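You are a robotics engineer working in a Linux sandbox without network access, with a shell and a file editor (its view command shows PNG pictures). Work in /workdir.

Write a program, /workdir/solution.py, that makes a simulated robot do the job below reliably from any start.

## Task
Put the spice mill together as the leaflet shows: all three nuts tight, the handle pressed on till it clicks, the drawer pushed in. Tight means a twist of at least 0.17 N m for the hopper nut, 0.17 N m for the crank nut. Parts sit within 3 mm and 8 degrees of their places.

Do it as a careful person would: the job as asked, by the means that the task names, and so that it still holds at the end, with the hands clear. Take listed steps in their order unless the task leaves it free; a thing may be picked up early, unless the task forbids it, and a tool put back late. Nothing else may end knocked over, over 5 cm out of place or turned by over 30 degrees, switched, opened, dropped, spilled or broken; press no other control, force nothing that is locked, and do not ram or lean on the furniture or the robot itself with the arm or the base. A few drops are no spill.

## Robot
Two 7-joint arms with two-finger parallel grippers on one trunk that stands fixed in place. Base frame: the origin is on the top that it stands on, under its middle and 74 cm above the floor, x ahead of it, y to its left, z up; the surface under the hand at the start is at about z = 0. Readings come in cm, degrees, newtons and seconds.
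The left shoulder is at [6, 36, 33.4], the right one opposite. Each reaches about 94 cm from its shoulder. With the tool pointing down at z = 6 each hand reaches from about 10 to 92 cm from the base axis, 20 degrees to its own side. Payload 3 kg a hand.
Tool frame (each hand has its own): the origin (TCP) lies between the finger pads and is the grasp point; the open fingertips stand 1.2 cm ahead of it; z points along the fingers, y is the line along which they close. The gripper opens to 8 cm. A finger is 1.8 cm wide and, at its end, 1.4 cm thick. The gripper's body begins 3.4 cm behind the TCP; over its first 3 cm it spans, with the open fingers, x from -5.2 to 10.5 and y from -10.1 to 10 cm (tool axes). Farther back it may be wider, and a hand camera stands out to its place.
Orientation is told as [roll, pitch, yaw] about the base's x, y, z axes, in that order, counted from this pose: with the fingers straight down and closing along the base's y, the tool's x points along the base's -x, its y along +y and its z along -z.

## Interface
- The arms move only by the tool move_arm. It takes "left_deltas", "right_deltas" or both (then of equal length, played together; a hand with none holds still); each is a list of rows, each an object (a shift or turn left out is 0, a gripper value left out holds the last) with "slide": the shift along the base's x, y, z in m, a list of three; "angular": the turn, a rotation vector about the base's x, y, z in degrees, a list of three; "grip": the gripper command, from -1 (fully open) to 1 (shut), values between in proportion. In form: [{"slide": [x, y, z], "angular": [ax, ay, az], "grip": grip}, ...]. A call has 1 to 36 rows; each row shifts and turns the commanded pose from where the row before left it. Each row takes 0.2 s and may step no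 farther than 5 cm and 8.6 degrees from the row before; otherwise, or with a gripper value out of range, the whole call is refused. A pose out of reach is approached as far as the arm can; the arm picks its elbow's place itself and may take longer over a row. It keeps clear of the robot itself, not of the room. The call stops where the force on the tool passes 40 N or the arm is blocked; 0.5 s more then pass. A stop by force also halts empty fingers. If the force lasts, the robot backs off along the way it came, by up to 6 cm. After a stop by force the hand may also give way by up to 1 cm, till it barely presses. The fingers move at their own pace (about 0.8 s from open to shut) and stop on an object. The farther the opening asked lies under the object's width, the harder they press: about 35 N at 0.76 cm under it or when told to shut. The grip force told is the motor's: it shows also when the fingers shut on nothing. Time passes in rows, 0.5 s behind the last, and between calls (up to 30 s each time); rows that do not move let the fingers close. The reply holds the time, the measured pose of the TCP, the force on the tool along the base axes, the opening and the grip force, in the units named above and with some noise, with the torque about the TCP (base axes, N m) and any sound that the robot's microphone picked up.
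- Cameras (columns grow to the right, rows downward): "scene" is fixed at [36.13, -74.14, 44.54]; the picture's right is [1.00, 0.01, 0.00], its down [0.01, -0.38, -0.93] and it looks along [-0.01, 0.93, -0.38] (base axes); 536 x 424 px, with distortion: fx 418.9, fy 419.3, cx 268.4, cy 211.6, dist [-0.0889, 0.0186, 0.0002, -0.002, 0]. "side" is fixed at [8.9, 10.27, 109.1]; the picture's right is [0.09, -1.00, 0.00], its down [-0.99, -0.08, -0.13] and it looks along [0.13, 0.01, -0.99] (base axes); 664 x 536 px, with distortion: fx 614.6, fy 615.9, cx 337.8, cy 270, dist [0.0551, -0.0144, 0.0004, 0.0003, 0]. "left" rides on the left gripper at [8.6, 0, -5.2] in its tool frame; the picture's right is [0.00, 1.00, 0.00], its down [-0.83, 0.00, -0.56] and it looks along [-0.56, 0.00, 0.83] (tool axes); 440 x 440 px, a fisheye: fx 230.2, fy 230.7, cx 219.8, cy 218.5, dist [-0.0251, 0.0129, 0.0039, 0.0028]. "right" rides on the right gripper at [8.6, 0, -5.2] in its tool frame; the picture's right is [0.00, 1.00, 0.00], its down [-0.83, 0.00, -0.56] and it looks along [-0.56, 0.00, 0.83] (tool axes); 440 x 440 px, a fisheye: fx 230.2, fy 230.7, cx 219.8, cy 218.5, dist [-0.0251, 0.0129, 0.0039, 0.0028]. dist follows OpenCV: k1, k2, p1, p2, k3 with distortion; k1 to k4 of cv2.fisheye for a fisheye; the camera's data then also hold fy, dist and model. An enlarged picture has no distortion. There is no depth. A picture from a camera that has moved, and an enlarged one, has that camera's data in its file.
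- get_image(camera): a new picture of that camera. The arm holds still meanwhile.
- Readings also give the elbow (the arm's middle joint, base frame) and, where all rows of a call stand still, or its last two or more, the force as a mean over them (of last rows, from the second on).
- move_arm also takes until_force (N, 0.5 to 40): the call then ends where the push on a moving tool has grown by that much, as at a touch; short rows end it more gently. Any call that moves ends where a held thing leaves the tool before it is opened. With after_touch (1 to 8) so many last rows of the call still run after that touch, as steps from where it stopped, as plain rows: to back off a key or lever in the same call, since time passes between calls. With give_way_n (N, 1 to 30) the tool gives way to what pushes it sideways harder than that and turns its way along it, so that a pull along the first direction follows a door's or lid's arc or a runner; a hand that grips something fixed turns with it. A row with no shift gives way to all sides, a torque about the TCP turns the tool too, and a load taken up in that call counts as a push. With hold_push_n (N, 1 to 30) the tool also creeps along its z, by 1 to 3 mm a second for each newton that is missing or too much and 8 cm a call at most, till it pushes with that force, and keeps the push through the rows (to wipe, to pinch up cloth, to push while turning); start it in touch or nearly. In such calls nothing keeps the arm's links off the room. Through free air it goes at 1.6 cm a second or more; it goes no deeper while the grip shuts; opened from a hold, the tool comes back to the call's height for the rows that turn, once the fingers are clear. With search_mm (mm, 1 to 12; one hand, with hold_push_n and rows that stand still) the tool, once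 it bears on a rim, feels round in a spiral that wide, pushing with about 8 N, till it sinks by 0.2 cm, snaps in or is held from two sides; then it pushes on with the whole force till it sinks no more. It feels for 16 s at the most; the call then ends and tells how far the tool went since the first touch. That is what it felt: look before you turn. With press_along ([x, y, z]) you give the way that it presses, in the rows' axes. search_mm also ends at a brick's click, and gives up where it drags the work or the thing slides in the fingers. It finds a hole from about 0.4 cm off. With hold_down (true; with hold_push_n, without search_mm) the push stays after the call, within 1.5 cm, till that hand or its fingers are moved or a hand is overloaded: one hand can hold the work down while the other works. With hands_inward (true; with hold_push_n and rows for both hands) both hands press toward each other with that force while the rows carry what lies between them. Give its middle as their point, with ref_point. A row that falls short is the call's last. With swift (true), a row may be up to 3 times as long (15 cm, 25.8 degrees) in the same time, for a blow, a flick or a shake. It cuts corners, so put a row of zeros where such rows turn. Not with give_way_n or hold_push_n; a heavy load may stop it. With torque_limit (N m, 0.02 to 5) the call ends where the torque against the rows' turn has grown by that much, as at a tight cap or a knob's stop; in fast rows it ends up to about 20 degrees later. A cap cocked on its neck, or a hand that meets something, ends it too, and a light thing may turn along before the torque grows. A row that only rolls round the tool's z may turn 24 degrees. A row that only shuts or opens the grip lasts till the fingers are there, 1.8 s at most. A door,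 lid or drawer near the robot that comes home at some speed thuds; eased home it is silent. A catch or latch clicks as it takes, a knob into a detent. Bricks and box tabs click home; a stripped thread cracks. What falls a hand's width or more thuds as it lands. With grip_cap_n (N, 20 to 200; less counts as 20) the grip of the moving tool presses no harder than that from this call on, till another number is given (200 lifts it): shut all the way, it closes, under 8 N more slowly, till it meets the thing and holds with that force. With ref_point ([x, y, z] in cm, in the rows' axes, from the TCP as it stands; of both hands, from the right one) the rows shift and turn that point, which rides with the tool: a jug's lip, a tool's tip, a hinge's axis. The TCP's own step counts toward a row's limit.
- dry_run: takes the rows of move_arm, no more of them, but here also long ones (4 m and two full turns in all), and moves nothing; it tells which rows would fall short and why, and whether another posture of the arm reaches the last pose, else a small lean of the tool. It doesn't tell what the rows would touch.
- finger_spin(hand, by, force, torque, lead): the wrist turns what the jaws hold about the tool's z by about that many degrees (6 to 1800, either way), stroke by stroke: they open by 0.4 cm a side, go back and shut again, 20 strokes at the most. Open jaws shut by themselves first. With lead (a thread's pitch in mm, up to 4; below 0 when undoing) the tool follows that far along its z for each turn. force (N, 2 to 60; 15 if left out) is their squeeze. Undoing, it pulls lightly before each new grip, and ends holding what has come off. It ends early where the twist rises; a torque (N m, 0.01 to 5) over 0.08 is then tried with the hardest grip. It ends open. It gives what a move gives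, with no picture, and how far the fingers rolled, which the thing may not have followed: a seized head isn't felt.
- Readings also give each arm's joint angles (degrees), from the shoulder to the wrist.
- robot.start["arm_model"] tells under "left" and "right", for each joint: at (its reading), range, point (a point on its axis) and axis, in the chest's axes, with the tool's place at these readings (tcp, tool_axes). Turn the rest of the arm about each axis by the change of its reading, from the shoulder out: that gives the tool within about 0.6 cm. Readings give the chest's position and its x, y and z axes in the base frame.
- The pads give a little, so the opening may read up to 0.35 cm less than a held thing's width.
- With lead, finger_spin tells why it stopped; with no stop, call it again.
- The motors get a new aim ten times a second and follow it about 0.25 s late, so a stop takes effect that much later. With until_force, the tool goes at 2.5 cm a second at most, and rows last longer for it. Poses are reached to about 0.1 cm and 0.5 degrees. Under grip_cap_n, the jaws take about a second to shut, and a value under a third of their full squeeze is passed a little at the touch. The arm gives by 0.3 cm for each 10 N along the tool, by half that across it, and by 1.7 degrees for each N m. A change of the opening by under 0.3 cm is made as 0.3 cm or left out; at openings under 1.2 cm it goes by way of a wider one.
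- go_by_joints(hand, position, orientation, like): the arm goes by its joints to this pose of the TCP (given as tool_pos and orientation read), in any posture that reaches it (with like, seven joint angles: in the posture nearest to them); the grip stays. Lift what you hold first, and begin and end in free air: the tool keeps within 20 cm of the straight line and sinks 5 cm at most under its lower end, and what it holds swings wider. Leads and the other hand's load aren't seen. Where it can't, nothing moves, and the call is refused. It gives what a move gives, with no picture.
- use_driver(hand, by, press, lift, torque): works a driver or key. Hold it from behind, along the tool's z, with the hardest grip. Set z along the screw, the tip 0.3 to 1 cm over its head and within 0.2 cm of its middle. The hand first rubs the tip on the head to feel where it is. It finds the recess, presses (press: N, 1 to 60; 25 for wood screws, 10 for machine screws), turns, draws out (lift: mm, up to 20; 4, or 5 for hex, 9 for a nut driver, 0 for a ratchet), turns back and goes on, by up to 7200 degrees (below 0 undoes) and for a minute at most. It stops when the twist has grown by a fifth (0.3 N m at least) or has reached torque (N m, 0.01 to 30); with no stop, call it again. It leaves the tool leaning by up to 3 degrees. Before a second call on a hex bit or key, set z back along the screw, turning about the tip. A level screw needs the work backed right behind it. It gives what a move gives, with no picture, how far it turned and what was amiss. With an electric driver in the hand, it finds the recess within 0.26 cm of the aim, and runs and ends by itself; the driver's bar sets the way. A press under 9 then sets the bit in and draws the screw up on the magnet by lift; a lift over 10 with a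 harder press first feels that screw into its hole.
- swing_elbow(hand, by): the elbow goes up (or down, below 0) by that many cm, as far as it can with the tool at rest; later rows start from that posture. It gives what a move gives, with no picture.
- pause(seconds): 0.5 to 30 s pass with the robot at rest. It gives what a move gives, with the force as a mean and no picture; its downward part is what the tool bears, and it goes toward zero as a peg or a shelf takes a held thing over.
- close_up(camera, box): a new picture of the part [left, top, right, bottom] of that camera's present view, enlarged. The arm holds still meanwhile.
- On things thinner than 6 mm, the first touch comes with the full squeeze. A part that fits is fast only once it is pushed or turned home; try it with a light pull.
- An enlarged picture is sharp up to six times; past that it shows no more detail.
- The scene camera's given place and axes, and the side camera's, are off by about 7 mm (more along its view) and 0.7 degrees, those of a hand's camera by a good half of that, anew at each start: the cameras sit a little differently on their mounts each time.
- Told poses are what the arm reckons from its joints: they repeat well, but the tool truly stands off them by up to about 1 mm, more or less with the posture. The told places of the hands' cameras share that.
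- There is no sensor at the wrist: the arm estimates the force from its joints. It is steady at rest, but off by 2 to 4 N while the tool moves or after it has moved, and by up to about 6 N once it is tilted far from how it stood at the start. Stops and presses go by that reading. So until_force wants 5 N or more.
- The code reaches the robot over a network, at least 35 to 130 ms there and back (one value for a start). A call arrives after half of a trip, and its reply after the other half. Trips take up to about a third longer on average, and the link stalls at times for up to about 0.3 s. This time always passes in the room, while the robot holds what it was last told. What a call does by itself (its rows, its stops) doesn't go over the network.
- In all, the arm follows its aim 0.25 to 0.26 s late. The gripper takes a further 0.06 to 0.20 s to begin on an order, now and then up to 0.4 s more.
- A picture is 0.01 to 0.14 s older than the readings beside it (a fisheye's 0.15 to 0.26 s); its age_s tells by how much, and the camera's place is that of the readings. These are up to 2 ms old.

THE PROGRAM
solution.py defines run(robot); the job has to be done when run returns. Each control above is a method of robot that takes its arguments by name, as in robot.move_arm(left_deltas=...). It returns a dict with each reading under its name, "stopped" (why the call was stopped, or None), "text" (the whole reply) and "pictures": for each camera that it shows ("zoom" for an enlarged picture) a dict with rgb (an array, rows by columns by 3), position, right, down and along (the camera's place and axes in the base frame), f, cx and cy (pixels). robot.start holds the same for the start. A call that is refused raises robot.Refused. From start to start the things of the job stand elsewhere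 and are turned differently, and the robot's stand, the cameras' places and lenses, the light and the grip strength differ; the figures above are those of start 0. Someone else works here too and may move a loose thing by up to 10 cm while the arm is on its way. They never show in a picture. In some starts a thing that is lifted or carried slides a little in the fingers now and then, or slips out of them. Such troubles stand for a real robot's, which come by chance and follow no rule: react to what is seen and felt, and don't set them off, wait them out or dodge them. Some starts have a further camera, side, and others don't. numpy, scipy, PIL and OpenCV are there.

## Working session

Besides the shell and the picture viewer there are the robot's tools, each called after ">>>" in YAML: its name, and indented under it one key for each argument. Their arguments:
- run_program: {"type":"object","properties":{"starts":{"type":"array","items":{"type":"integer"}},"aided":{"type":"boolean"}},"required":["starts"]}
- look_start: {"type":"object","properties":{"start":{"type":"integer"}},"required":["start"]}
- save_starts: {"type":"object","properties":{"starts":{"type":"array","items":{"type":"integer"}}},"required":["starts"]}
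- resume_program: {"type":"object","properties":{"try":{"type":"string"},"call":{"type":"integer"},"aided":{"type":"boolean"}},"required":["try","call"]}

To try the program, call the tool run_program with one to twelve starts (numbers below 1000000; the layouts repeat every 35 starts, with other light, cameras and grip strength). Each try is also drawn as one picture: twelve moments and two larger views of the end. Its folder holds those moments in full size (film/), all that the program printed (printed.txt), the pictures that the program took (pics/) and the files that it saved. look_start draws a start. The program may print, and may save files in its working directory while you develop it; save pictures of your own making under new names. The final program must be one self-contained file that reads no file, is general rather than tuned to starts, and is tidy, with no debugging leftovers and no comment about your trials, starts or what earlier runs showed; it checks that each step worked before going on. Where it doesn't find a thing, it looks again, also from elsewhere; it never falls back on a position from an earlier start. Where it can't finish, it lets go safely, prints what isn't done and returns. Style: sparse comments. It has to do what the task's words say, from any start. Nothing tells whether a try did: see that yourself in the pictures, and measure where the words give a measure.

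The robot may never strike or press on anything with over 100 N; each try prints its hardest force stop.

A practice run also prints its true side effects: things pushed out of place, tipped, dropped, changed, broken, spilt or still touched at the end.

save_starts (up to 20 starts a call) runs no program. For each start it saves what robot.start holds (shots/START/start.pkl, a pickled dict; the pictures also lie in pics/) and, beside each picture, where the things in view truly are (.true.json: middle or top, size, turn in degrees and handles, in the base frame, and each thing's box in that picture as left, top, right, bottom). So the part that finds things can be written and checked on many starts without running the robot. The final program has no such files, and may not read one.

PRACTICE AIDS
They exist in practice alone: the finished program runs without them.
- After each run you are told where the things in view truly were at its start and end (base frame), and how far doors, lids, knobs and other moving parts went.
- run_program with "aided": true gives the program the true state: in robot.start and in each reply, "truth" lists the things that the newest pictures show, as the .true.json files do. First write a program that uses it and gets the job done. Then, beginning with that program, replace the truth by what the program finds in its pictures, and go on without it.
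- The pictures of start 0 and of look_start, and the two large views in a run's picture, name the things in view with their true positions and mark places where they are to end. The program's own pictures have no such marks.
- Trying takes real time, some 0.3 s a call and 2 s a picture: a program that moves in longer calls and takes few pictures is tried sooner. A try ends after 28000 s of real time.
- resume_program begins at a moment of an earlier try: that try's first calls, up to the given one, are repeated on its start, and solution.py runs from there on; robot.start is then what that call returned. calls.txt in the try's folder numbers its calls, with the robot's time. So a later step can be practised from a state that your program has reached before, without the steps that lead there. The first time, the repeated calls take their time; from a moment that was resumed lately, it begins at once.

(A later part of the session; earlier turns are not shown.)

```bash
cd /workdir; cat src/d_parts.py src/f_look.py
```

```text
# ---------------------------------------------------------------- the parts
# Each part's frame has its origin on its axis, level with its foot. Fronts face -y.

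CASE_TOP, BEARING, STUD_X, STUD_TOP, FRONT, SILL = 8.6, 6.42, 7.2, 10.5, -5.49, 1.0
SHEET, IN_HOLDER = at(z=0.25, roll=60), at(z=0.8)


def on_front(half_width, low, high):
    return apply(at(0, FRONT, roll=90), lifted(oblong(half_width, (high - low) / 2, y=(high + low) / 2), 0))


def case_mesh():
    corner = heading((8.65, -FRONT))
    angles = np.sort(np.r_[0:360:10, corner, 180 - corner, 180 + corner, 360 - corner])
    body = polygon(angles, [(0, 8.65), (90, -FRONT), (180, 8.65), (270, -FRONT)])
    pocket, bore = regular(angles, 6, 2.15), 1.7 * unit(body)
    wood = stack((0.9 * body, SILL), (body, SILL), (body, CASE_TOP), (pocket * 1.043, CASE_TOP),
                 (pocket, CASE_TOP - 0.1), (pocket, 6.9), (bore, 6.9), (bore, 5.5))
    studs = [lathe((0.3, CASE_TOP), (0.3, STUD_TOP - 0.1), (0.22, STUD_TOP), (0, STUD_TOP), x=x, count=16)
             for x in (STUD_X, -STUD_X)]
    return Mesh(prism(oblong(9.49, 6.6, 0.3), 0.2, 0.8), wood, prism(oblong(2.5, 0.81), 5.6, BEARING), *studs,
                marks=[lifted(circle(0.48), BEARING), lifted(pocket, CASE_TOP - 0.1),
                       on_front(4.28, SILL, 4.55), on_front(4.0, 4.95, 6.55)])


def hopper_mesh():
    quarter = np.array([(8.7, 0.84), (8.62, 1.13), (8.42, 1.38), (8.16, 1.53), (2.9, 2.85)])
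    half = np.r_[quarter, quarter[::-1] * (-1, 1)]
    holes = [lifted(circle(0.36, x, 16), 0.47) for x in (STUD_X, -STUD_X)]
    bowl = lathe((2.85, 0.47), (2.76, 0.47), (3.6, 4.5), (3.3, 4.5), (2.46, 0.47))
    return Mesh(prism(np.r_[half, -half], 0, 0.47), bowl,
                marks=[lifted(oblong(3.18, 0.9), 4.5), lifted(circle(0.55), 4.5), *holes])


def spindle_mesh():
    return Mesh(lathe((0, 0), (0.25, 0), (0.33, 0.1), (0.33, 0.95), (1.3, 0.95), (1.3, 1.62), (0.665, 3.58),
                      (0.5, 3.58), (0.5, 8.9), (0, 8.9), count=24),
                prism(oblong(0.354, 0.354), 8.9, 9.68),
                lathe((0.293, 9.68), (0.293, 10.7), (0.21, 10.78), (0, 10.78), count=16))


def ring_mesh():
    flats = regular(np.arange(0, 360, 10), 6, 2.1)
    return Mesh(stack((0.9 * flats, 0), (flats, 0), (flats, 2.4), (circle(1.65), 2.4), (circle(1.28), 1.2),
                      (circle(1.45), 0), (0.9 * flats, 0)))


def crank_mesh():
    hub, tip = oblong(4.63, 0.89, 0.42, 3.59), oblong(4.63, 0.89, 0.7, 3.59)
    return Mesh(prism(np.r_[tip[:6], hub[6:18], tip[18:]], 0, 0.78),
                lathe((0.4, 0.78), (0.4, 2.28), (0.3, 2.38), (0, 2.38), x=STUD_X, count=16),
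                marks=[lifted(oblong(0.385, 0.385), 0.78)])


def drawer_mesh():
    outer, inner = oblong(4.17, 4.7, 0.25, y=4.7), oblong(3.85, 4.38, 0.05, y=4.7)
    middle = 0 * outer + (0, 4.7)
    knob = lathe((0.45, 0), (0.45, 0.8), (0.87, 1.18), (0.87, 1.98), (0, 1.98), count=24)
    return Mesh(stack((middle, 0), (outer, 0), (outer, 3.25), (inner, 3.25), (inner, 0.4), (middle, 0.4)),
                prism(oblong(4.78, 0.37, y=-0.5), 0, 3.75), apply(at(0, -0.87, 1.92, roll=90), knob))


def leaflet_mesh():
    panels = [lifted(oblong(4.3, 3.0, x=15.3, y=4.8), 0), lifted(oblong(4.9, 2.3, x=5.1, y=20.7), 0)]
    return Mesh(apply(SHEET, prism(oblong(21, 15.2, y=15.2), -0.1, 0)), marks=apply(SHEET, panels))


def washer(radius, hole, height, bevel):
    return Mesh(lathe((0.9, 0), (radius - bevel, 0), (radius, bevel), (radius, height - bevel),
                      (radius - bevel, height), (hole, height), (hole, 0), (0.9, 0)))


def post(radius, low, high, x=0.0, y=0.0):
    return block(at(x, y, (low + high) / 2), (radius, radius, (high - low) / 2), radius)


def slab(hx, hy, low, high, x=0.0, y=0.0):
    return block(at(x, y, (low + high) / 2), (hx, hy, (high - low) / 2))


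def across(width, z, yaws=range(0, 360, 20), x=0.0, y=0.0):
    """Holds (frame, width): the pads meet at the frame's origin, closing along its y."""
    return [(at(x, y, z, yaw), width) for yaw in yaws]


def endwise(width):
    return [(at(z=width / 2, roll=roll), width) for roll in (90, -90)]


class Kind:
    """A part's shape and how it is handled.

    The mesh is to see it by, the blocks to avoid it and the spheres to carry it. A turn by period maps it on
    itself (0: any turn). It is fitted by one of its holds and may be shifted about by the spare ones too.
    Besides upright it can lie in the rests given as (pitch, roll). The jaws open by play round it, and it counts
    as seen where a share sure of its outline shows.
    """

    def __init__(self, name, tint, mesh, blocks, spheres=(), period=360, holds=(), spare=(), rests=(), play=1.6, sure=0.42):
        self.name, self.tint, self.mesh, self.blocks, self.period = name, tint, mesh, blocks, period
        self.play, self.sure = play, sure
        self.holds, self.spare = list(holds), list(spare)
        self.spheres = np.array(spheres, float).reshape(-1, 4)
        self.middle = (mesh.points.min(0) + mesh.points.max(0)) / 2
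        self.radius = norm(mesh.points - self.middle).max()
        self.rests = []
        for pitch, roll in ((0, 0), *rests):
            T = at(pitch=pitch, roll=roll)
            foot = apply(T, mesh.points)[:, 2].min() if pitch or roll else 0
            self.rests.append(shifted(T, -np.r_[apply(T, self.middle)[:2], foot]))

    def spread(self, width):
        return min(width + self.play, 8)


# A colour against the table's: log ratios of red to green and of green to blue, the greatest brightness, and the
# share of a part that shows it at the least.
Tint = collections.namedtuple('Tint', 'red yellow bright share')
WALNUT, BEECH, RED = Tint(0.29, 0.2, 0, 0.25), Tint(0.16, 0.26, 0.4, 0.55), Tint(0.7, 0.03, 0.3, 0.15)
BRASS, GREEN = Tint(0.2, 0.66, 2, 0.2), Tint(-0.42, 0.3, 0, 0.5)
STEEL, IRON, BLACK = Tint(0, 0, 2, 0.8), Tint(0, 0, -0.3, 0.35), Tint(0, 0, -0.6, 0.5)

CASE = Kind('case', WALNUT, case_mesh(),
            [slab(9.5, 6.6, 0, SILL), slab(8.7, 5.5, 0, CASE_TOP), post(0.3, 8, STUD_TOP, STUD_X),
             post(0.3, 8, STUD_TOP, -STUD_X)], sure=0.3)
HOLDER = Kind('holder', BEECH, Mesh(prism(oblong(3, 3), 0, 1.8)), [slab(3, 3, 0, 1.8)], period=90)
SPINDLE = Kind('spindle', STEEL, spindle_mesh(), [post(1.3, 1, 3), post(0.5, 0, 9), post(0.35, 9, 10.8)],
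               [(0, 0, 1.5, 1.5)] + bead((0, 0, 4), (0, 0, 10), 0.7, 4), 90,
               across(1.0, 7.65, range(0, 360, 30)), rests=[(96.3, 0)], sure=0.33)
RING = Kind('burr ring', IRON, ring_mesh(), [post(2.4, 0, 2.4)], [(*p, 1.2, 1.2) for p in circle(1.3, count=6)], 60,
            across(4.2, 2.35, range(30, 360, 60)), across(4.8, 1.2, range(0, 360, 60)) + endwise(2.4),
            [(90, 0), (180, 0)])
HOPPER = Kind('hopper', RED, hopper_mesh(), [slab(8.7, 1.9, 0, 0.5), slab(5.5, 2.8, 0, 0.5), post(3.6, 0, 4.5)],
              [(0, 0, 3.3, 3.3)] + [(x, y, 1, 1) for x in (-7.8, -5.5, 5.5, 7.8) for y in (-1, 1)], 180,
              across(1.8, 4.3, (0, 180)) + across(7.0, 4.4), rests=[(0, 99.5), (180, 0)], play=0.9)
NUT = Kind('hopper nut', BRASS, washer(1.25, 0.32, 1.3, 0.07), [post(1.25, 0, 1.3)], [(0, 0, 1.2, 1.2)], 0,
           across(2.4, 1.0), endwise(1.3), [(90, 0)])
COLLAR = Kind('collar', GREEN, washer(1.2, 0.535, 1.1, 0.06), [post(1.2, 0, 1.1)], [(0, 0, 1.2, 1.2)], 0,
              across(2.35, 1.0), endwise(1.1), [(90, 0)])
CRANK = Kind('crank', STEEL, crank_mesh(), [slab(4.65, 0.9, 0, 0.8, 3.6), post(0.4, 0, 2.4, STUD_X)],
             bead((-0.2, 0, 0.9), (7.4, 0, 0.9), 0.9, 6), 360, across(1.78, 1.0, (0, 180), x=1.6),
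             across(1.78, 0.5, (0, 180), x=4) + [(at(4, 0, 0.39, roll=roll), 0.78) for roll in (90, -90)],
             [(0, 90), (0, -90), (-11.4, 180)], sure=0.35)
CAP = Kind('crank nut', BLACK, Mesh(lathe((0, 1.4), (0.32, 1.4), (0.32, 0), (1.23, 0), (1.23, 1.24), (1.11, 1.68),
                                   (0.65, 1.9), (0, 2.0)), marks=[lifted(circle(1.11), 1.68)]),
           [post(1.25, 0, 2)], [(0, 0, 1.25, 1.25)], 0, across(2.4, 1.0), endwise(2.0), [(90, 0), (180, 0)])
HANDLE = Kind('handle', BEECH, Mesh(lathe((0, 1.7), (0.41, 1.7), (0.41, 0), (0.95, 0), (1.19, 0.8), (1.295, 1.9),
                                   (1.28, 2.97), (0.76, 3.47), (0, 3.49))),
              [post(1.3, 0, 3.5)], [(0, 0, 1.2, 1.15), (0, 0, 2.3, 1.25)], 0,
              across(2.6, 2.3), endwise(3.5), [(94, 0), (180, 0)])
DRAWER = Kind('drawer', BEECH, drawer_mesh(),
              [slab(4.2, 4.7, 0, 3.3, y=4.7), slab(4.8, 0.45, 0, 3.8, y=-0.45), slab(0.9, 1, 1, 2.8, y=-1.9)],
              [(x, y, 1.8, 1.8) for x in (-3, 0, 3) for y in (0.5, 3, 5.5, 8)], 360,
              across(1.74, 1.92, (90, 270), y=-2.45) + across(0.32, 2.3, (90, 270), 4, 2.3)
              + across(0.32, 2.3, (90, 270), -4, 2.3), across(0.32, 2.3, (0, 180), 0, 9.24), [(90, 0), (-90, 0), (180, 0)],
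              sure=0.33)
MILL = Kind('mill', WALNUT, CASE.mesh.joined(HOPPER.mesh, at(z=CASE_TOP)),
            CASE.blocks + [post(3.6, 8, 13.1), post(1.3, 8, 17.2), slab(8.5, 1.3, 8, 10.5),
                           slab(4.2, 0.9, 14.3, 15.2, 4), post(1.35, 15, 18.6, STUD_X)])
LEAFLET = Kind('leaflet', WALNUT, leaflet_mesh(),
               [block(SHEET @ at(0, 15.2, -1), (21.5, 15.8, 1.4)), slab(15, 5, 0, 12, y=15)])


class Part:
    """A thing on the table; once it is fitted, seat is its pose on the case."""

    def __init__(self, kind, pose=None):
        self.kind, self.mesh, self.pose, self.seat = kind, kind.mesh, pose, None
        self.tried, self.to_turn, self.tumbled = [], 0, False

    def grudge(self, hand, grasp):
        """An extra cost for grasps like those already tried."""
        return sum(0.4 for h, g in self.tried if h is hand and norm(turn_between(g, grasp)) < 25)

    @property
    def rests(self):
        """The ways it may lie on the table, the likeliest first."""
        usual = self.kind.rests[self.kind in (SPINDLE, HANDLE)]
        return [usual] + [rest for rest in self.kind.rests if rest is not usual and self.tumbled and self.kind is not SPINDLE]

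    @property
    def middle(self):
        return apply(self.pose, self.kind.middle)

    @property
    def points(self):
        return apply(self.pose, self.kind.mesh.points)

    @property
    def blocks(self):
        return [(self.pose @ T, half, rounding) for T, half, rounding in self.kind.blocks]


def gripper_mesh(width):
    fingers = [prism(oblong(hx, hy, y=side * (width / 2 + y)), low, high) for side in (-1, 1)
               for hx, hy, y, low, high in ((1.0, 0.72, 0.66, -0.7, 1.25), (1.15, 0.8, 1.5, -1.8, -0.6), (1.2, 1.0, 1.9, -4, -1.7))]
    return Mesh(*fingers, prism(oblong(2.1, 10.2), -9, -3.3))



# ---------------------------------------------------------------- looking

def back(T, by):
    return T @ at(z=-by)


def park(hand):
    if np.abs(hand.q - hand.home).max() > 15:
        hand.travel(hand.home)


def go_to_any(cell, poses):
    """Brings the handier hand to the handiest of these poses, the first ones preferred, and returns it."""
    plans = []
    for hand in cell.hands:
        room = hand.room(alone=True)
        for rank, T in enumerate(poses):
            plan = room.follow([T])
            if plan:
                cost = plan[0] + norm(plan[1][0] - hand.q) / 100 + rank / len(poses) + 3 * bool(hand.held)
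                plans.append((cost, hand, T, plan[1][0]))
    if not plans:
        raise Failed('no hand gets there to look')
    _, hand, T, q = min(plans, key=best)
    park(hand.other)
    hand.travel(q, T)
    return hand


def look_at(cell, point, distance, slant, yaws):
    """Aims a hand's camera at the point, looking down at this slant in one of these directions."""
    aim = at(*-apply(CAMERA, distance * Z))
    return go_to_any(cell, [at(*point, yaw, 34 - slant) @ DOWN @ aim for yaw in yaws])


def screens_for(hand, part):
    others = [p for p in hand.cell.parts.values() if p not in (part, hand.held) and p.pose is not None
              and p.kind is not LEAFLET and norm(p.middle - part.middle) < p.kind.radius + part.kind.radius + 3]
    return hand.screens + [(p.kind.mesh, p.pose) for p in others]


def sight(hand, part, reach=0.8):
    """Measures a part near where it is thought to be: level on the table, or any way if it is loose on the mill."""
    kind, screens, start = part.kind, screens_for(hand, part), part.pose
    view, eye = hand.zoom(part.points, reach + 0.3), (hand.pose @ CAMERA)[:3, 3]
    perched = part.seat is None and start[2, 3] > 5
    swing = min(np.degrees(reach / kind.radius), 15) if kind.period or abs(start[2, 2]) < 0.5 else 0
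    middle, T = part.middle, shifted(start, -start[2, 3] * Z * (kind is CASE))
    poses = [frame(middle, turn(tilt + a * Z)) @ shifted(T, -middle)
             for a in np.unique(np.linspace(-swing, swing, 5)) for tilt in grid(14 * perched, 7)]
    found = search(view, part.mesh, poses, grid(reach, reach / 6, np.eye(3)[:2 + perched]), reach / 6, screens, 1 + 2 * perched)
    spread = (0.3, 0.3, 0.05 if kind is CASE else 0.15, 4 * perched, 4 * perched, swing)
    score, pose = max((refine([view], part.mesh, T, spread, 0.2, screens, pivot=kind.middle) for _, T in found or [(0, T)]),
                      key=best)
    dbg('sight ' + kind.name, view, [(part.mesh, pose)], screens, kind=kind.name, tool=hand.pose, w=hand.width)  #D
    if kind is not CASE and start[2, 3] < 5:
        pose = shifted(pose, (middle - eye) / (middle - eye)[2] * (start - pose)[2, 3])
    log('sight', kind.name, round(score, 2), fmt(pose), 'moved', fmt(inv(part.pose) @ pose))  #D
    if score < kind.sure:
        raise Failed(f'the {kind.name} is not where it was')
    hand.cell.place(part, pose)


def showing(hand, part, T):
    """How much of the part's outline the hand's camera would see with the tool at T."""
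    view = copy.copy(hand.cell.lenses[hand.name])
    view.told = T @ CAMERA
    screens = [(mesh, T @ inv(hand.pose) @ S) for mesh, S in hand.screens]
    return len(traced(view, part.mesh, part.pose, screens)[0]) / 500


def peek(hand, part):
    """Measures the part from a little aside, where the hand's load does not hide it."""
    here, room = hand.pose, hand.room()
    ways = [[here, shifted(here, z * Z), shifted(here, part.pose[:3, :3] @ (x, y, z))]
            for x, y, z in itertools.product((-12, -8, 0, 8, 12), (0, 5), (8, 16))]
    ways.sort(key=lambda way: -showing(hand, part, way[-1]))
    way = next((way for way in ways if room.follow(way, hand.q)), [here])
    for T in way[1:]:
        hand.line(T)
    sight(hand, part)
    for T in way[-2::-1]:
        hand.line(T)


def offset_along(hand, part, way, reach):
    """How far a fitted part stands off its seat along this way; infinite if it is not seen there."""
    mesh, screens = part.kind.mesh, screens_for(hand, part)
    view = hand.zoom(np.r_[part.points, part.points + reach * way], 0.6)
    found = search(view, mesh, [part.pose], np.arange(-0.2, reach, 0.1)[:, None] * way, 0.12, screens, 2)
    spread = (*(0.06 + 0.2 * np.abs(way)), 1, 1, 2)
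    score, pose = max([(0.0, part.pose)] + [refine([view], mesh, T, spread, 0.15, screens) for _, T in found], key=best)
    log('offset', part.kind.name, round(score, 2), fmt(inv(part.pose) @ pose))  #D
    dbg('seat ' + part.kind.name, view, [(mesh, pose)], screens, kind=part.kind.name, tool=hand.pose, w=hand.width)  #D
    return (pose - part.pose)[:3, 3] @ way if score >= part.kind.sure else np.inf


def inspect(hand):
    """Measures how the held part sits in the fingers, and tells whether it is seen well."""
    part, tool = hand.held, hand.pose
    T, screens, mesh = tool @ hand.grasp, hand.screens[:1], part.kind.mesh
    points = apply(T, mesh.points)
    view = hand.zoom(points, 0.6)

    def fitted(pose, swing):
        spread, pivot = (0.2, 0.1, 0.2, swing / 3, swing, swing / 2), apply(inv(pose), tool[:3, 3])
        score, pose = refine([view], mesh, pose, spread, 0.25, screens, tool[:3, :3], pivot)
        slid = norm(apply(pose @ inv(T), tool[:3, 3]) - tool[:3, 3])
        return score - 0.015 * slid - norm(turn_between(T, pose)) / 500 - swing / 100, pose

    score, part.pose = max(fitted(T, 0), fitted(T, 3), key=best)
    if score < 0.6:
        down = unit(tool[2, 1] * tool[:3, 1] - Z)
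        shifts = np.concatenate([grid(1.1, 0.15, (tool[:3, 0], tool[:3, 2])) + k * down for k in range(4)])
        view = view if score > part.kind.sure + 0.1 else hand.zoom(np.r_[points, points + 3 * down], 1)
        found = [search(view, mesh, [tool @ at(pitch=pitch) @ hand.grasp for pitch in pitches], shifts, 0.15, screens, 2)
                 for pitches in (range(-8, 9, 4), range(12, 40, 5), range(-37, -11, 5), range(42, 90, 6), range(-84, -40, 6))]
        others = [fitted(pose, 4) for _, pose in itertools.chain(*found)]
        score, part.pose = max([(score, part.pose)] + [(s - 0.02, pose) for s, pose in others], key=best)
    log('inspect', part.kind.name, round(score, 2), 'change', fmt(inv(tool) @ part.pose @ inv(hand.grasp)), dbg_held(part))  #D
    dbg('held ' + part.kind.name, view, [(mesh, part.pose)], screens, kind=part.kind.name, tool=tool, w=hand.width, before=T)  #D
    if score >= part.kind.sure:
        hand.grasp = inv(tool) @ part.pose
    return score >= part.kind.sure


def calibrate(hand):
    """Finds the camera's true place on the hand from views of the case."""
    cell, case = hand.cell, hand.cell.parts['case']
    park(hand.other)
    room, views, stations = hand.room(), [], []
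    spins = np.array([-160, -45, 70])
    for shift in grid(12, 4):
        plan = room.follow([at(*(case.pose[:3, 3] + shift)[:2], 24) @ DOWN])
        if plan and room.clearance(np.c_[np.tile(plan[1][0, :6], (3, 1)), spins]).min() > 1:
            stations.append((plan[0] + norm(shift) / 6, shift, plan[1][0]))
    pairs = [(a[0] + b[0] / 2 + norm(a[2] - b[2]) / 100, a[2], b[2]) for a in stations for b in stations if norm(a[1] - b[1]) > 7]
    if not pairs:
        raise Failed(f'the {hand.name} hand does not get over the case')
    _, first, second = min(pairs, key=best)
    for q in [np.r_[first[:6], last] for last in sorted(spins, key=lambda a: -abs(a - second[6]))] + [second]:
        hand.travel(q)
        views.append(hand.zoom(case.points, 2))
    x = None
    for reach in (1.2, 0.3):
        x, score = fit(views, CASE.mesh, lambda x, _: case.pose @ at(x[6], x[7], 0, x[8]), [0.5] * 8 + [2], reach,
                       mount_of=lambda x: nudge(x[:6]), start=x)
    hand.mount = nudge(x[:6])
    cell.place(case, case.pose @ at(x[6], x[7], 0, x[8]))
    log('calibrated', hand.name, x.round(3), round(score, 2))  #D
```

```bash
cd /workdir; cat src/g_move.py
```

```text
# ---------------------------------------------------------------- picking and placing

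AWKWARD = 3.5
Move = collections.namedtuple('Move', 'cost hand grasp width q_from goal q_to')
# How a part is fitted on a base: its seats there, the pitches of the grasp, and the offsets it passes on its way.
Fitting = collections.namedtuple('Fitting', 'base seats pitches way')


@functools.cache
def grasps(kind, pitches, spare=False):
    """The tool's poses on the part, with its width there, to which the open fingers come without meeting it."""
    found = []
    for (hold, width), pitch in itertools.product(kind.holds + kind.spare * spare, pitches):
        grasp = hold @ at(pitch=pitch) @ DOWN @ at(z=-0.35)
        front = [(x, side * (kind.spread(width) / 2 + y), z) for x in (-1, 0, 1) for side in (-1, 1)
                 for y, z in ((0.1, 1.25), (0.7, 1.25), (1.35, 1.25), (2.2, -0.7), (2.8, -1.8))]
        front += [(x, y, -3.2) for x in (-2, 0, 2) for y in range(-10, 11)]
        if not kind.mesh.hides(apply(grasp, -80 * Z), apply(grasp, front)).any():
            found.append((grasp, width))
    return found


def off_table(grasp, *poses):
    """The grasp, raised on the part till the fingertips clear the table with the part at each of these poses."""
    for pose in poses:
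        T = pose @ grasp
        lowest = T[2, 3] + 1.2 * T[2, 2] - 0.9 * abs(T[2, 0]) - 3 * abs(T[2, 1])
        grasp = inv(pose) @ shifted(T, max(0, 0.2 - lowest) * Z)
    return grasp


def lift_off(part, pose, T):
    """Where the tool goes from T once it holds the part at this pose: off the mill or out of the holder straight up."""
    if pose[2, 3] > 5:
        return shifted(T, max(17.5 - pose[2, 3], 3) * Z)
    return shifted(T, 5 * Z) if part.kind is SPINDLE else shifted(back(T, 4), Z)


def level(T):
    """Whether the tool at T points downward, with both fingers equally high."""
    return T[2, 2] < -0.2 and abs(T[2, 1]) < 0.15


def reach_for(room, part, pose, grasp):
    """Cost and postures for reaching to the part at this pose and away again, or None."""
    T = pose @ grasp
    if T[2, 2] < -0.2:
        return room.follow([back(T, 6), shifted(T, 0.3 * Z), lift_off(part, pose, T)])


def retreat(T):
    return shifted(back(T, 5), 2 * Z)


def way_in(fitting, seat, grasp):
    poses = [fitting.base.pose @ at(*offset) @ seat @ grasp for offset in fitting.way]
    return poses + [retreat(poses[-1])]


def plan_way_in(room, fitting, seat, grasp):
    """Cost and postures for the way in, or None; looking across the mill at an outlying seat costs more."""
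    poses = way_in(fitting, seat, grasp)
    plan = room.follow(poses)
    aside = norm((poses[0] @ CAMERA - fitting.base.pose)[:2, 3]) if norm(seat[:2, 3]) > 6 else np.inf
    return plan and (plan[0] + max(0, 2 - aside / 6), plan[1])


def plan_fitting(cell, part, pose, fitting):
    """The best way to take the part from this pose straight to the case, or None."""
    moves = []
    for hand in cell.hands:
        rooms, at_seat = {}, {}
        for grasp, width in grasps(part.kind, fitting.pitches):
            room = rooms.setdefault(width, hand.room(part.kind.spread(width), (part,), alone=True))
            grasp = off_table(grasp, pose)
            pick = level(pose @ grasp) and reach_for(room, part, pose, grasp)
            for seat in fitting.seats if pick else ():
                key = (width, *(seat @ grasp).round(2).ravel())
                if key not in at_seat:
                    at_seat[key] = plan_way_in(room, fitting, seat, grasp)
                if at_seat[key]:
                    cost, postures = at_seat[key]
                    cost += pick[0] + norm(pick[1][-1] - postures[0]) / 250 + 1 + grasp[2, 2] + width / 10
                    cost += part.grudge(hand, grasp)
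                    moves.append(Move(cost, hand, grasp, width, pick[1][0], seat, postures[0]))
    return min(moves, key=best, default=None)


def plan_delivery(hand, fitting):
    """The best way to fit the part as it sits in the fingers, or None."""
    part, grasp, width = hand.held, inv(hand.grasp), hand.span
    hand.held = None
    room = hand.room(width + 1, (part,), alone=True)
    hand.held = part
    plans = [(seat, plan_way_in(room, fitting, seat, grasp)) for seat in fitting.seats]
    return min((Move(plan[0] + norm(plan[1][0] - hand.q) / 100, hand, grasp, width, None, seat, plan[1][0])
                for seat, plan in plans if plan), key=best, default=None)


def free_spots(cell, part, reserved=()):
    """A few places on the table with room for the part and a hand."""
    spots = np.array([(x, y, 0) for x in range(16, 50, 2) for y in range(-44, 46, 2)], float)
    room = np.min([block_distance(blk, spots + h * Z) + (3 if blk[0][2, 3] + blk[1][2] < 2.6 else 0)
                   for blk in [*cell.blocks((part,)), *cell.stand, *reserved] for h in (1, 8)], 0) - part.kind.radius
    worth = np.where(room > 4.5, np.minimum(room, 11) - norm(spots - part.middle) / 12, -np.inf)
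    for _ in range(5):
        if np.isfinite(worth.max()):
            spot = spots[worth.argmax()]
            yield spot
            worth[norm(spots - spot) < 14] = -np.inf


def places(cell, part, pose, reserved=()):
    """The rests that are no less upright than this pose, the most upright first, each with spots for it."""
    for rest in sorted(part.kind.rests, key=lambda T: -T[2, 2]):
        if part.kind is SPINDLE and rest[2, 2] > 0.9:
            yield IN_HOLDER, cell.parts['holder'].pose[:3, 3]
        elif rest[2, 2] > pose[2, 2] - 0.3:
            yield from ((rest, spot) for spot in free_spots(cell, part, reserved))


def plan_puts(room, part, grasp, rest, spot):
    for goal in (at(*spot, yaw) @ rest for yaw in range(0, 360, 30)):
        put = reach_for(room, part, goal, grasp)
        if put:
            yield put[0], goal, put[1][-1]


def plan_picks(cell, part, pose):
    """Ways to take the part by any of its holds, as (cost, the grasp's share of it, hand, grasp, width, room)."""
    picks = []
    for hand, (grasp, width) in itertools.product(cell.hands, grasps(part.kind, range(0, 360, 10), True)):
        if level(pose @ grasp):
            room = hand.room(part.kind.spread(width), (part,), alone=True)
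            pick = reach_for(room, part, pose, off_table(grasp, pose))
            if pick:
                extra = 1 + (pose @ grasp)[2, 2] + part.grudge(hand, grasp)
                picks.append((pick[0] + extra, extra, hand, grasp, width, room))
    return sorted(picks, key=best)


def plan_shifts(cell, part, pose, reserved=()):
    """Ways to set the part down elsewhere."""
    picks = plan_picks(cell, part, pose)
    for rest, spot in places(cell, part, pose, reserved):
        moves = []
        usable = [pick for pick in picks if level(rest @ pick[3])]
        for _, extra, hand, grasp, width, room in usable[:8]:
            grasp = off_table(grasp, pose, rest)
            pick = reach_for(room, part, pose, grasp)
            for cost, goal, q in plan_puts(room, part, grasp, rest, spot) if pick else ():
                cost += pick[0] + extra + norm(pick[1][-1] - q) / 250
                moves.append(Move(cost, hand, grasp, width, pick[1][0], goal, q))
        yield from sorted(moves, key=best)[:2]


def plan_shift(cell, part, pose, fitting, depth):
    """A move on the table after which the part can be fitted with at most depth more such moves."""
    plans = []
    for move in itertools.islice(plan_shifts(cell, part, pose), (12, 4, 2)[depth]):
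        then = plan_shift(cell, part, move.goal, fitting, depth - 1) if depth else \
            plan_fitting(cell, part, move.goal, fitting)
        if then:
            plans.append(move._replace(cost=move.cost + then.cost))
        if len(plans) == (1 if depth else 6):
            break
    return min(plans, key=best, default=None)


def take(part, move):
    hand = move.hand
    hand.cell.suspect = part
    park(hand.other)
    part.tried.append((hand, move.grasp))
    hand.grip(part.kind.spread(move.width))
    hand.travel(move.q_from, back(part.pose @ move.grasp, 6))
    sight(hand, part)
    T = part.pose @ move.grasp
    hand.line(back(T, 3))
    if hand.touch(T, 0.5, 12) and norm((hand.pose - T)[:3, 3]) > 0.5:
        raise Failed(f'the fingers met something at the {part.kind.name}')
    hand.settle(T)
    hand.grip(0)
    log('gripped', brief(hand.cell.state, hand.name))  #D
    if not -0.45 < hand.width - move.width < 0.3:
        hand.grip(part.kind.spread(move.width))
        raise Failed(f'the fingers missed the {part.kind.name}')
    hand.held, hand.grasp, hand.span = part, inv(hand.pose) @ part.pose, hand.width
    hand.grasp[1, 3] = inv(move.grasp)[1, 3]
    hand.way_out = [lift_off(part, part.pose, hand.pose)]
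    hand.back_out()
    hand.cell.squeeze = 0.0
    inspect(hand)


def let_go(hand, pose, width, away):
    """Leaves the held part at this pose and takes the open hand away from it."""
    hand.held.pose, hand.held = pose, None
    hand.grip(min(width, 8))
    hand.way_out = [away]
    hand.back_out()


def put(hand, goal, q):
    part = hand.held
    hand.travel(q, lift_off(part, goal, goal @ inv(hand.grasp)))
    inspect(hand)
    T = goal @ inv(hand.grasp)
    if not hand.touch(shifted(T, Z), 0.5, 10):
        hand.touch(shifted(T, -0.1 * Z), 0.2, 6)
    log('put', brief(hand.cell.state, hand.name))  #D
    let_go(hand, goal, part.kind.spread(hand.span), back(hand.pose, 6))


def set_down(hand, reserved=()):
    """Puts the held part on the table, to be taken anew."""
    park(hand.other)
    part, hand.held = hand.held, None
    room = hand.room(part.kind.spread(hand.span), (part,))
    hand.held = part
    for rest, spot in places(hand.cell, part, DOWN, reserved):
        plans = list(plan_puts(room, part, off_table(inv(hand.grasp), rest), rest, spot))
        if plans:
            return put(hand, *min(plans, key=lambda plan: plan[0] + norm(plan[2] - hand.q) / 100)[1:])
    raise Failed(f'no place to put the {part.kind.name} down')


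def steady(move):
    """Whether the held part still sits in the fingers as the move has it."""
    slip = move.hand.grasp @ move.grasp
    return norm(slip[:3, 3]) < 0.8 and norm(turn_between(np.eye(4), slip)) < 10


def shift_part(part, move, reserved=()):
    log('shift', part.kind.name, move.hand.name, round(move.cost, 2), fmt(part.pose @ move.grasp @ DOWN), fmt(move.goal))  #D
    take(part, move)
    if steady(move):
        put(move.hand, move.goal, move.q_to)
    else:
        set_down(move.hand, reserved)


def put_aside(cell, part, reserved):
    """Takes a loose part out of the reserved blocks; tells whether there was a way."""
    move = min(itertools.islice(plan_shifts(cell, part, part.pose, reserved), 6), key=best, default=None)
    if move:
        shift_part(part, move, reserved)
    return bool(move)


def tip_over(cell, part):
    """Lets a tumbled part go in a lean from which it falls nearer to upright, if a hand can."""
    options = []
    for cost, _, hand, grasp, width, room in plan_picks(cell, part, part.pose):
        grasp = off_table(grasp, part.pose)
        for height, pitch, roll in ((1.8, 50, 0), (1.8, -25, 0), (4.7, 0, 45), (4.7, 0, -45)):
            leant = at(z=height, pitch=pitch, roll=roll) @ DOWN @ inv(grasp)
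            leant = shifted(leant, max(0, 0.2 - apply(leant, part.mesh.points)[:, 2].min()) * Z - leant[:3, 3] * (1, 1, 0))
            lands = part.mesh.toppled(leant[2, :3])[2]
            if lands > part.pose[2, 2] + 0.4:
                options.append((cost / 10 - 2 * round(lands) - leant[2, 2], hand, grasp, width, room, leant))
    spots = [*free_spots(cell, part), part.middle * (1, 1, 0)]
    for (_, hand, grasp, width, room, leant), spot in itertools.product(sorted(options, key=best)[:8], spots):
        puts = list(plan_puts(room, part, grasp, leant, spot))
        if puts:
            cost, goal, q = min(puts, key=best)
            log('tip', part.kind.name, hand.name, fmt(goal))  #D
            shift_part(part, Move(cost, hand, grasp, width, reach_for(room, part, part.pose, grasp)[1][0], goal, q))
            raise Failed(f'the {part.kind.name} had to be tipped over')


def pick_up(cell, part, fitting):
    """Takes the part and returns the move that fits it, or else shifts it or a neighbour so that there will be one."""
    move = plan_fitting(cell, part, part.pose, fitting)
    if not move and part.pose[2, 2] < min(part.rests[0][2, 2] - 0.4, 0.6):
        tip_over(cell, part)
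    shifts = (plan_shift(cell, part, part.pose, fitting, depth) for depth in range(1 if move else 3))
    shift = None if move and move.cost < AWKWARD else next(filter(None, shifts), None)
    if move and not (shift and shift.cost < move.cost):
        log('fit plan', part.kind.name, move.hand.name, round(move.cost, 2), move.width, fmt(move.grasp @ DOWN))  #D
        take(part, move)
        return move
    if shift:
        return shift_part(part, shift)
    movable = [other for other in cell.loose if other is not part and other.kind is not SPINDLE and len(other.tried) < 2]
    neighbours = sorted(((gap(other.blocks, part.points), other) for other in movable), key=best)
    if not any(put_aside(cell, other, [post(8, 0, 5, *part.middle[:2])]) for away, other in neighbours if away < 12):
        # In a narrow gap, the margin round the gripper's body is given up bit by bit.
        if cell.squeeze > 1:
            raise Failed(f'no way to take the {part.kind.name}')
        cell.squeeze += 0.4
        log('squeeze', cell.squeeze)  #D


def fetch(cell, part, fitting):
    """Brings the part before its seat, setting it down on the way if it needs another grasp."""
    for _ in range(8):
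        hand = next((hand for hand in cell.hands if hand.held is part), None)
        move = plan_delivery(hand, fitting) if hand else pick_up(cell, part, fitting)
        if move and steady(move):
            park(move.hand.other)
            move.hand.travel(move.q_to, way_in(fitting, move.goal, move.grasp)[0])
            return move
        if hand:
            set_down(hand)
    raise Failed(f'no way to bring the {part.kind.name} to its place')


def line_up(move, base, offset):
    """Holds the part at this offset from its seat, going by pictures of both; returns the tool's pose at the seat."""
    hand, name = move.hand, move.hand.held.kind.name
    for reach in (0.8, 0.4):
        log('showing', showing(hand, base, hand.pose))  #D
        if showing(hand, base, hand.pose) > 0.1:
            sight(hand, base, reach)
        elif reach > 0.5:
            peek(hand, base)
        if not inspect(hand):
            raise Failed(f'the {name} is not seen well in the fingers')
        if not steady(move):
            raise Failed(f'the {name} has shifted in the fingers')
        hand.settle(base.pose @ at(*offset) @ move.goal @ inv(hand.grasp))
    hand.way_out.append(hand.pose)
    log('aligned', brief(hand.cell.state, hand.name))  #D
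    return base.pose @ move.goal @ inv(hand.grasp)


def feel_in(hand, T, slack=0.19):
    """Lowers the held part till the tool is at T, feeling round where it bears on a rim."""
    hand.touch(shifted(T, -0.15 * Z), 0.15, 6)
    log('lowered', (hand.pose - T)[:3, 3].round(2), brief(hand.cell.state, hand.name))  #D
    for width in (3, 4):
        if (hand.pose - T)[2, 3] > slack:
            hand.play([{}] * 5, hold_push_n=8, search_mm=width, press_along=[0, 0, -1])
            log('felt', (hand.pose - T)[:3, 3].round(2), brief(hand.cell.state, hand.name))  #D
    if (hand.pose - T)[2, 3] > slack:
        raise Failed(f'the {hand.held.kind.name} does not go in')


def peck_in(hand, T, way, aside, slack):
    """Advances the held part this way till the tool is at T; where it meets a rim, it backs off and tries beside."""
    for x, y in [(0, 0), *circle(0.22, count=6), (0, 0), *circle(0.42, count=8)]:
        goal = shifted(T, x * aside + y * np.cross(way, aside))
        hand.settle(shifted(goal, ((hand.pose - T)[:3, 3] @ way) * way))
        hand.touch(shifted(goal, 0.15 * way), 0.15, 6)
        log('pecked', round(x, 2), round(y, 2), (hand.pose - T)[:3, 3].round(2), brief(hand.cell.state, hand.name))  #D
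        if (T - hand.pose)[:3, 3] @ way < slack:
            return goal
        hand.line(shifted(hand.pose, -0.5 * way))
    raise Failed(f'the {hand.held.kind.name} does not go in')
```

```bash
cd /workdir; cat src/h_steps.py src/k_run.py
```

```text
# ---------------------------------------------------------------- parts that are set on from above

THREAD, LEAD, CRANK_FOOT = 0.6, 0.1, 14.35


def from_above(base, seat, kind, pitches, high, low=0.0):
    seats = [seat @ at(yaw=yaw) for yaw in range(0, 360, kind.period or 20)]
    return Fitting(base, seats, pitches, [(0, 0, high), (0, 0, low + 0.4)])


def drop_in(cell, part, fitting, near):
    """Lowers the part on its seat from a height near it, and returns the move with the part still in the hand."""
    move = fetch(cell, part, fitting)
    T = line_up(move, fitting.base, (0, 0, near))
    feel_in(move.hand, shifted(T, (fitting.way[-1][2] - 0.4) * Z))
    return move


def leave(move, base):
    hand, part = move.hand, move.hand.held
    part.seat = inv(hand.cell.case.pose) @ base.pose @ move.goal
    let_go(hand, base.pose @ move.goal, move.width + 0.9, retreat(hand.pose))


def check_seat(hand, part, slack=0.25):
    """Looks whether the part is down on its seat; if not, it counts as loose again."""
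    height = offset_along(hand, part, Z, 2.5)
    tlog(hand.cell, part)  #D
    if height > slack:
        part.seat, part.pose = None, shifted(part.pose, (height if np.isfinite(height) else 0.8) * Z)
        raise Failed(f'the {part.kind.name} does not sit in its place')


def fit_spindle(cell, part):
    move = drop_in(cell, part, from_above(cell.case, at(z=BEARING - 0.95), SPINDLE, (0, 20, -20, 70), 5), 1.5)
    leave(move, cell.case)
    check_seat(move.hand, part, 0.4)


def fit_ring(cell, part):
    move = drop_in(cell, part, from_above(cell.case, at(z=6.95), RING, (45,), 10.5, 0.8), 2.3)
    leave(move, cell.case)
    check_seat(move.hand, part, 0.4)


def fit_hopper(cell, part):
    move = drop_in(cell, part, from_above(cell.case, at(z=CASE_TOP), HOPPER, (0, 20), 9), 3.7)
    leave(move, cell.case)
    check_seat(move.hand, part, 0.4)
    cell.case.mesh = MILL.mesh


def fit_collar(cell, part):
    move = drop_in(cell, part, from_above(cell.case, at(z=13.1), COLLAR, (0, 20), 5.5), 3.6)
    leave(move, cell.case)
    check_seat(move.hand, part, 0.4)


def hover(cell, height):
    return go_to_any(cell, [at(*cell.case.pose[:2, 3], height, yaw) @ DOWN for yaw in sorted(range(-180, 180, 30), key=abs)])


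def measure_square(hand):
    """Measures how the spindle's square is turned."""
    spindle = hand.cell.parts['spindle']
    view, screens = hand.zoom(apply(spindle.pose, [8 * Z, 11 * Z]), 0.6), screens_for(hand, spindle)
    score, pose = max((refine([view], SPINDLE.mesh, spindle.pose @ at(yaw=yaw), (0.05, 0.05, 0.05, 0, 0, 10), 0.15, screens)
                       for yaw in range(0, 90, 15)), key=best)
    log('square', round(score, 2), round(yaw_of(inv(spindle.pose) @ pose), 1))  #D
    dbg('square', view, [(SPINDLE.mesh, pose)], screens)  #D
    spindle.seat = spindle.seat @ at(yaw=yaw_of(inv(spindle.pose) @ pose))
    spindle.pose = hand.cell.case.pose @ spindle.seat


def empty_hands(cell):
    for hand in cell.hands:
        if hand.held:
            set_down(hand)


def fit_crank(cell, part):
    empty_hands(cell)
    measure_square(hover(cell, 21))
    square = at(z=CRANK_FOOT, yaw=yaw_of(cell.parts['spindle'].seat))
    fitting = from_above(cell.case, square, SPINDLE, (0,), 4)
    leave(drop_in(cell, part, fitting, 2.3), cell.case)
    tlog(cell, part)  #D
    try:
        measure_crank(hover(cell, 22))
    except Failed:
        part.seat = None
        raise


def fit_handle(cell, part):
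    crank = cell.parts['crank']
    if part.tried and abs(measure_crank(hover(cell, 22))) > 15:
        empty_hands(cell)
        point_crank(cell, crank)
    move = fetch(cell, part, from_above(crank, at(STUD_X, 0, 0.78), HANDLE, (0, 20, 50, 70, 80, 90), 4, 1.0))
    hand, clicks = move.hand, cell.clicks
    T = line_up(move, crank, (0, 0, 2.0))
    peck_in(hand, shifted(T, 0.7 * Z), -Z, X, 0.35)
    for push in (15, 21, 28):
        if cell.clicks == clicks and (hand.pose - T)[2, 3] > -1:
            hand.play([{}] * 12, hold_push_n=push, press_along=[0, 0, -1])
            log('pressed', push, round((hand.pose - T)[2, 3], 2), brief(cell.state, hand.name))  #D
    if cell.clicks == clicks:
        raise Failed('the handle does not click')
    leave(move, crank)
    offset_along(hand, part, Z, 2)  #D
    tlog(cell, part, crank)  #D


# ---------------------------------------------------------------- nuts

def set_nut(cell, part, seat):
    """Sets a nut on the start of its thread."""
    move = drop_in(cell, part, from_above(cell.case, seat, part.kind, (0,), 4, THREAD), 1.9)
    leave(move, cell.case)
    part.to_turn = 360 * THREAD / LEAD
    check_seat(move.hand, part, THREAD + 0.4)


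def roll(angle, step):
    count = int(abs(angle) / step - 1e-6) + 1
    return [{'angular': [0, 0, angle / count]}] * count


def plan_strokes(room, centre, swing):
    """The best turn of the tool for strokes about this centre, as (cost, pose, posture above it, swing), or None."""
    plans = []
    for yaw in range(0, 360, 15):
        T = at(*centre, yaw) @ DOWN
        plan = room.follow([shifted(T, 5 * Z), T, T @ at(yaw=-swing), T @ at(yaw=swing)])
        if plan:
            plans.append((plan[0], T, plan[1][0], swing))
    return min(plans, key=best, default=None)


def nut_centre(nut):
    return nut.pose[:3, 3] + (1.7 if nut.kind is CAP else 1.5) * Z


def choose_turner(cell, nut):
    """The hand that turns this nut best, and its plan of strokes."""
    for swing in (45, 30, 20):
        plans = [(hand, plan_strokes(hand.room(3.4, (nut,), alone=True), nut_centre(nut), swing)) for hand in cell.hands]
        plans = [(plan[0] + norm(plan[2] - hand.q) / 100, hand, plan) for hand, plan in plans if plan]
        if plans:
            return min(plans, key=best)[1:]
    raise Failed(f'no way to turn the {nut.kind.name}')


def over_nut(hand, strokes):
    hand.grip(3.4)
    hand.travel(strokes[2], shifted(strokes[1], 5 * Z))


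def run_down(hand, nut, centre, swing):
    """Turns a nut in strokes about the tool's pose centre; tells whether it stands, with the pads slipping round it."""

    def rolled():
        return swing - wrap(yaw_of(hand.pose) - yaw_of(centre))

    def stroke(grip, angle, step, **options):
        if rolled() > 5:
            hand.play([{'grip': opening(3.4)}] + roll(rolled(), 22))
        rows = hand.rows(blend(hand.pose, middle @ at(yaw=-swing), 0.7))
        return hand.play(rows + [{'grip': grip}] + roll(-angle, step), **options)

    def twists(grip):
        stroke(grip, 5, 5)
        felt = [hand.read('moment')[2]]
        widths = [hand.width]  #D
        while rolled() < min(2 * swing, 60) - 3 and hand.width > 1.8:
            felt.append(hand.play(roll(-5, 5))[f'{hand.name}_moment'][2])
            widths.append(hand.width)  #D
        log('twists', np.round(felt, 2), np.mean(felt).round(2), widths)  #D
        return np.clip(felt, np.median(felt) - 0.12, np.median(felt) + 0.12).mean()

    # The twist reads noisily and the crank nut's joint is soft, so it has to be felt over several strokes.
    middle, firm = centre, 0
    for _ in range(14):
        while nut.to_turn > -20:
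            stroke(1, min(2 * swing, nut.to_turn + 30), 15, torque_limit=0.7)
            nut.to_turn -= max(rolled() - 3, 10)
            log('stroke', round(nut.to_turn), brief(hand.cell.state, hand.name))  #D
            if hand.width < 1.8:
                return False
            middle = shifted(centre, 0.5 * (hand.pose - centre)[:3, 3] * (1, 1, 0))
        idle = twists(opening(3.4))
        twist = twists(1) - idle
        firm = firm + 1 if twist > 0.09 else max(firm - 1, 0)
        if hand.width < 1.8 or firm == (3 if nut.kind is CAP else 2):
            return hand.width > 1.8
        nut.to_turn = 60 if twist < 0.06 else 20
    return False


def screw(hand, nut, strokes):
    over_nut(hand, strokes)
    sight(hand, hand.cell.case)
    middle = frame(nut_centre(nut), strokes[1][:3, :3])
    hand.settle(shifted(middle, 2.5 * Z))
    if hand.touch(middle, 0.5, 10) and norm((hand.pose - middle)[:3, 3]) > 0.5:
        raise Failed(f'the fingers met something at the {nut.kind.name}')
    tight = run_down(hand, nut, middle, strokes[3])
    hand.grip(3.4)
    hand.line(back(hand.pose, 5))
    hand.way_out = []
    sight(hand, hand.cell.case)
    height = offset_along(hand, nut, Z, 1.2)
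    tlog(hand.cell, nut)  #D
    if height == np.inf:
        nut.seat = None
    if not tight or height > 0.3:
        raise Failed(f'the {nut.kind.name} is not tight on its seat')


def fit_hopper_nut(cell, part):
    if part.seat is None:
        taken = [other.seat[0, 3] for other in cell.parts.values() if other.kind is NUT and other.seat is not None]
        set_nut(cell, part, at(-taken[0] if taken else STUD_X, 0, 9.1))
    hand, strokes = choose_turner(cell, part)
    park(hand.other)
    screw(hand, part, strokes)


def plan_stop(cell, cap):
    """Poses for one hand to stand in the crank's way while the other turns the crank nut."""
    crank, stops = cell.parts['crank'], []
    for hand in cell.hands:
        room = hand.room(0, alone=True)
        for yaw, tilt, flip in itertools.product(range(0, 360, 15), (60, 75, 90), (0, 180)):
            T = at(*cap.pose[:2, 3], 0, yaw) @ at(7, 0, 14.1, pitch=tilt) @ at(yaw=flip) @ DOWN
            plan = abs(wrap(yaw - yaw_of(crank.pose))) > 35 and room.follow([back(T, 6), T])
            if plan:
                stops.append((plan[0], hand, T, plan[1]))
    stops.sort(key=best)
    for swing in (45, 30):
        plans = []
        for cost, helper, T, postures in stops[:40]:
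            room = helper.other.room(3.4, (cap,))
            centres, radii = helper.arm.spheres(postures[-1], finger_spheres(0))
            room.other = centres[0], radii
            strokes = plan_strokes(room, nut_centre(cap), swing)
            if strokes:
                plans.append((cost + strokes[0], helper, T, postures[0], strokes))
            if len(plans) == 6:
                break
        if plans:
            return min(plans, key=best)[1:]
    raise Failed('no way to hold the crank')


def fit_crank_nut(cell, part):
    if part.seat is None:
        set_nut(cell, part, at(z=15.15))
    measure_crank(hover(cell, 22))
    helper, T, q, strokes = plan_stop(cell, part)
    log('stop', helper.name, fmt(T @ DOWN), q.round(), strokes[3], fmt(strokes[1] @ DOWN))  #D
    park(helper.other)
    helper.grip(0)
    helper.travel(q, back(T, 6))
    helper.touch(T, 0.5, 10)
    part.to_turn += 90 + (yaw_of(cell.parts['crank'].pose) - heading((T - part.pose)[:3, 3]) - 12) % 360
    screw(helper.other, part, strokes)
    helper.back_out()


def measure_crank(hand):
    """Measures which way the fitted crank points."""
    cell, crank = hand.cell, hand.cell.parts['crank']
    hub = cell.case.pose @ at(z=CRANK_FOOT)
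    view = hand.zoom(apply(hub, lifted(circle(8.5), 1)))
    handle = cell.parts['handle']
    screens = [(mesh, T) for mesh, T in screens_for(hand, crank) if mesh is not HANDLE.mesh]
    mesh = CRANK.mesh if handle.seat is None else CRANK.mesh.joined(HANDLE.mesh, at(STUD_X, 0, 0.75))
    poses = [hub @ at(yaw=yaw, pitch=droop) for yaw in range(0, 360, 4) for droop in (0, 5, 11)]
    found = search(view, mesh, poses, grid(0.2, 0.2), 0.25, screens, 3)
    score, pose = max((refine([view], mesh, T, (0.1, 0.1, 0.1, 2, 2, 4), 0.3, screens) for _, T in found), key=best)
    log('crank', round(score, 2), fmt(inv(hub) @ pose))  #D
    dbg('crank', view, [(mesh, pose)], screens)  #D
    if score < CRANK.sure:
        raise Failed('the crank is not seen on the spindle')
    crank.seat = at(z=CRANK_FOOT, yaw=yaw_of(inv(hub) @ pose))
    if handle.seat is not None:
        handle.seat = crank.seat @ at(STUD_X, 0, 0.75)
    cell.place(cell.case, cell.case.pose)
    return yaw_of(crank.seat)


def point_crank(cell, crank):
    """Swings the crank by its nut, the way that tightens, till it points along the case."""
    hand, strokes = choose_turner(cell, cell.parts['crank nut'])
    _, middle, _, swing = strokes
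    park(hand.other)
    over_nut(hand, strokes)
    for tries in range(5):
        angle = (measure_crank(hand) + 15) % 360 - 15
        tlog(cell, crank, cell.parts['crank nut'], cell.parts['spindle'])  #D
        if abs(angle) < 2 + 0.5 * tries:
            return
        count = int(abs(angle) / 2 / swing) + 1
        for _ in range(count):
            hand.line(middle @ at(yaw=-angle / count / 2), 1.0, 8)
            hand.play([{'grip': 1}] + roll(-angle / count, 8) + [{}, {'grip': opening(3.4)}])
        hand.line(shifted(middle, 5 * Z))
    raise Failed('the crank does not point along the case')


# ---------------------------------------------------------------- the job

STEPS = [
    ('room round the case', 'case', make_room),
    ('spindle in its bearing', 'spindle', fit_spindle),
    ('burr ring in its pocket', 'burr ring', fit_ring),
    ('hopper on the case', 'hopper', fit_hopper),
    ('first hopper nut tight', 'hopper nut', fit_hopper_nut),
    ('second hopper nut tight', 'hopper nut 2', fit_hopper_nut),
    ('collar on the spindle', 'collar', fit_collar),
    ('crank on the square', 'crank', fit_crank),
    ('crank nut tight', 'crank nut', fit_crank_nut),
    ('crank along the case', 'crank', point_crank),
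    ('handle pressed on', 'handle', fit_handle),
    ('crank still along the case', 'crank', point_crank),
    ('drawer pushed in', 'drawer', fit_drawer),
]


def withdraw(cell):
    """Takes both hands out of the work, opening the fingers if they hold no loose part."""
    for hand in cell.hands:
        with contextlib.suppress(Failed):
            if hand.way_out and not hand.held and hand.width > 0.5:
                hand.grip(min(hand.width + 1, 8))
            hand.back_out()


def recover(cell, tries):
    withdraw(cell)
    holder = next((hand for hand in cell.hands if hand.held), None)
    if holder and tries % 2 == 0:
        set_down(holder)
    find_again(cell)


def carry_out(cell, part, step):
    for tries in range(9):
        try:
            if tries:
                recover(cell, tries)
            return step(cell, part)
        except Failed as why:
            print(f'trying again: {why}')
            log('FAILED', why)  #D
    raise Failed('too many tries')


def clear_away(cell):
    withdraw(cell)
    for hand in cell.hands:
        with contextlib.suppress(Failed):
            if hand.held:
                set_down(hand)
            park(hand)


def assemble(cell, steps):
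    while steps:
        _, name, step = steps[0]
        log('STEP', steps[0][0])  #D
        carry_out(cell, cell.parts[name], step)
        steps.pop(0)
        checkpoint(cell, str(len(STEPS) - len(steps)))  #D


def run(robot):
    cell, steps = Cell(robot), list(STEPS)
    try:
        survey(cell)
        assemble(cell, steps)
    except Failed as why:
        print(f'stopping: {why}')
    clear_away(cell)
    print('not done: ' + ', '.join(title for title, _, _ in steps) if steps else 'the spice mill is together')
```

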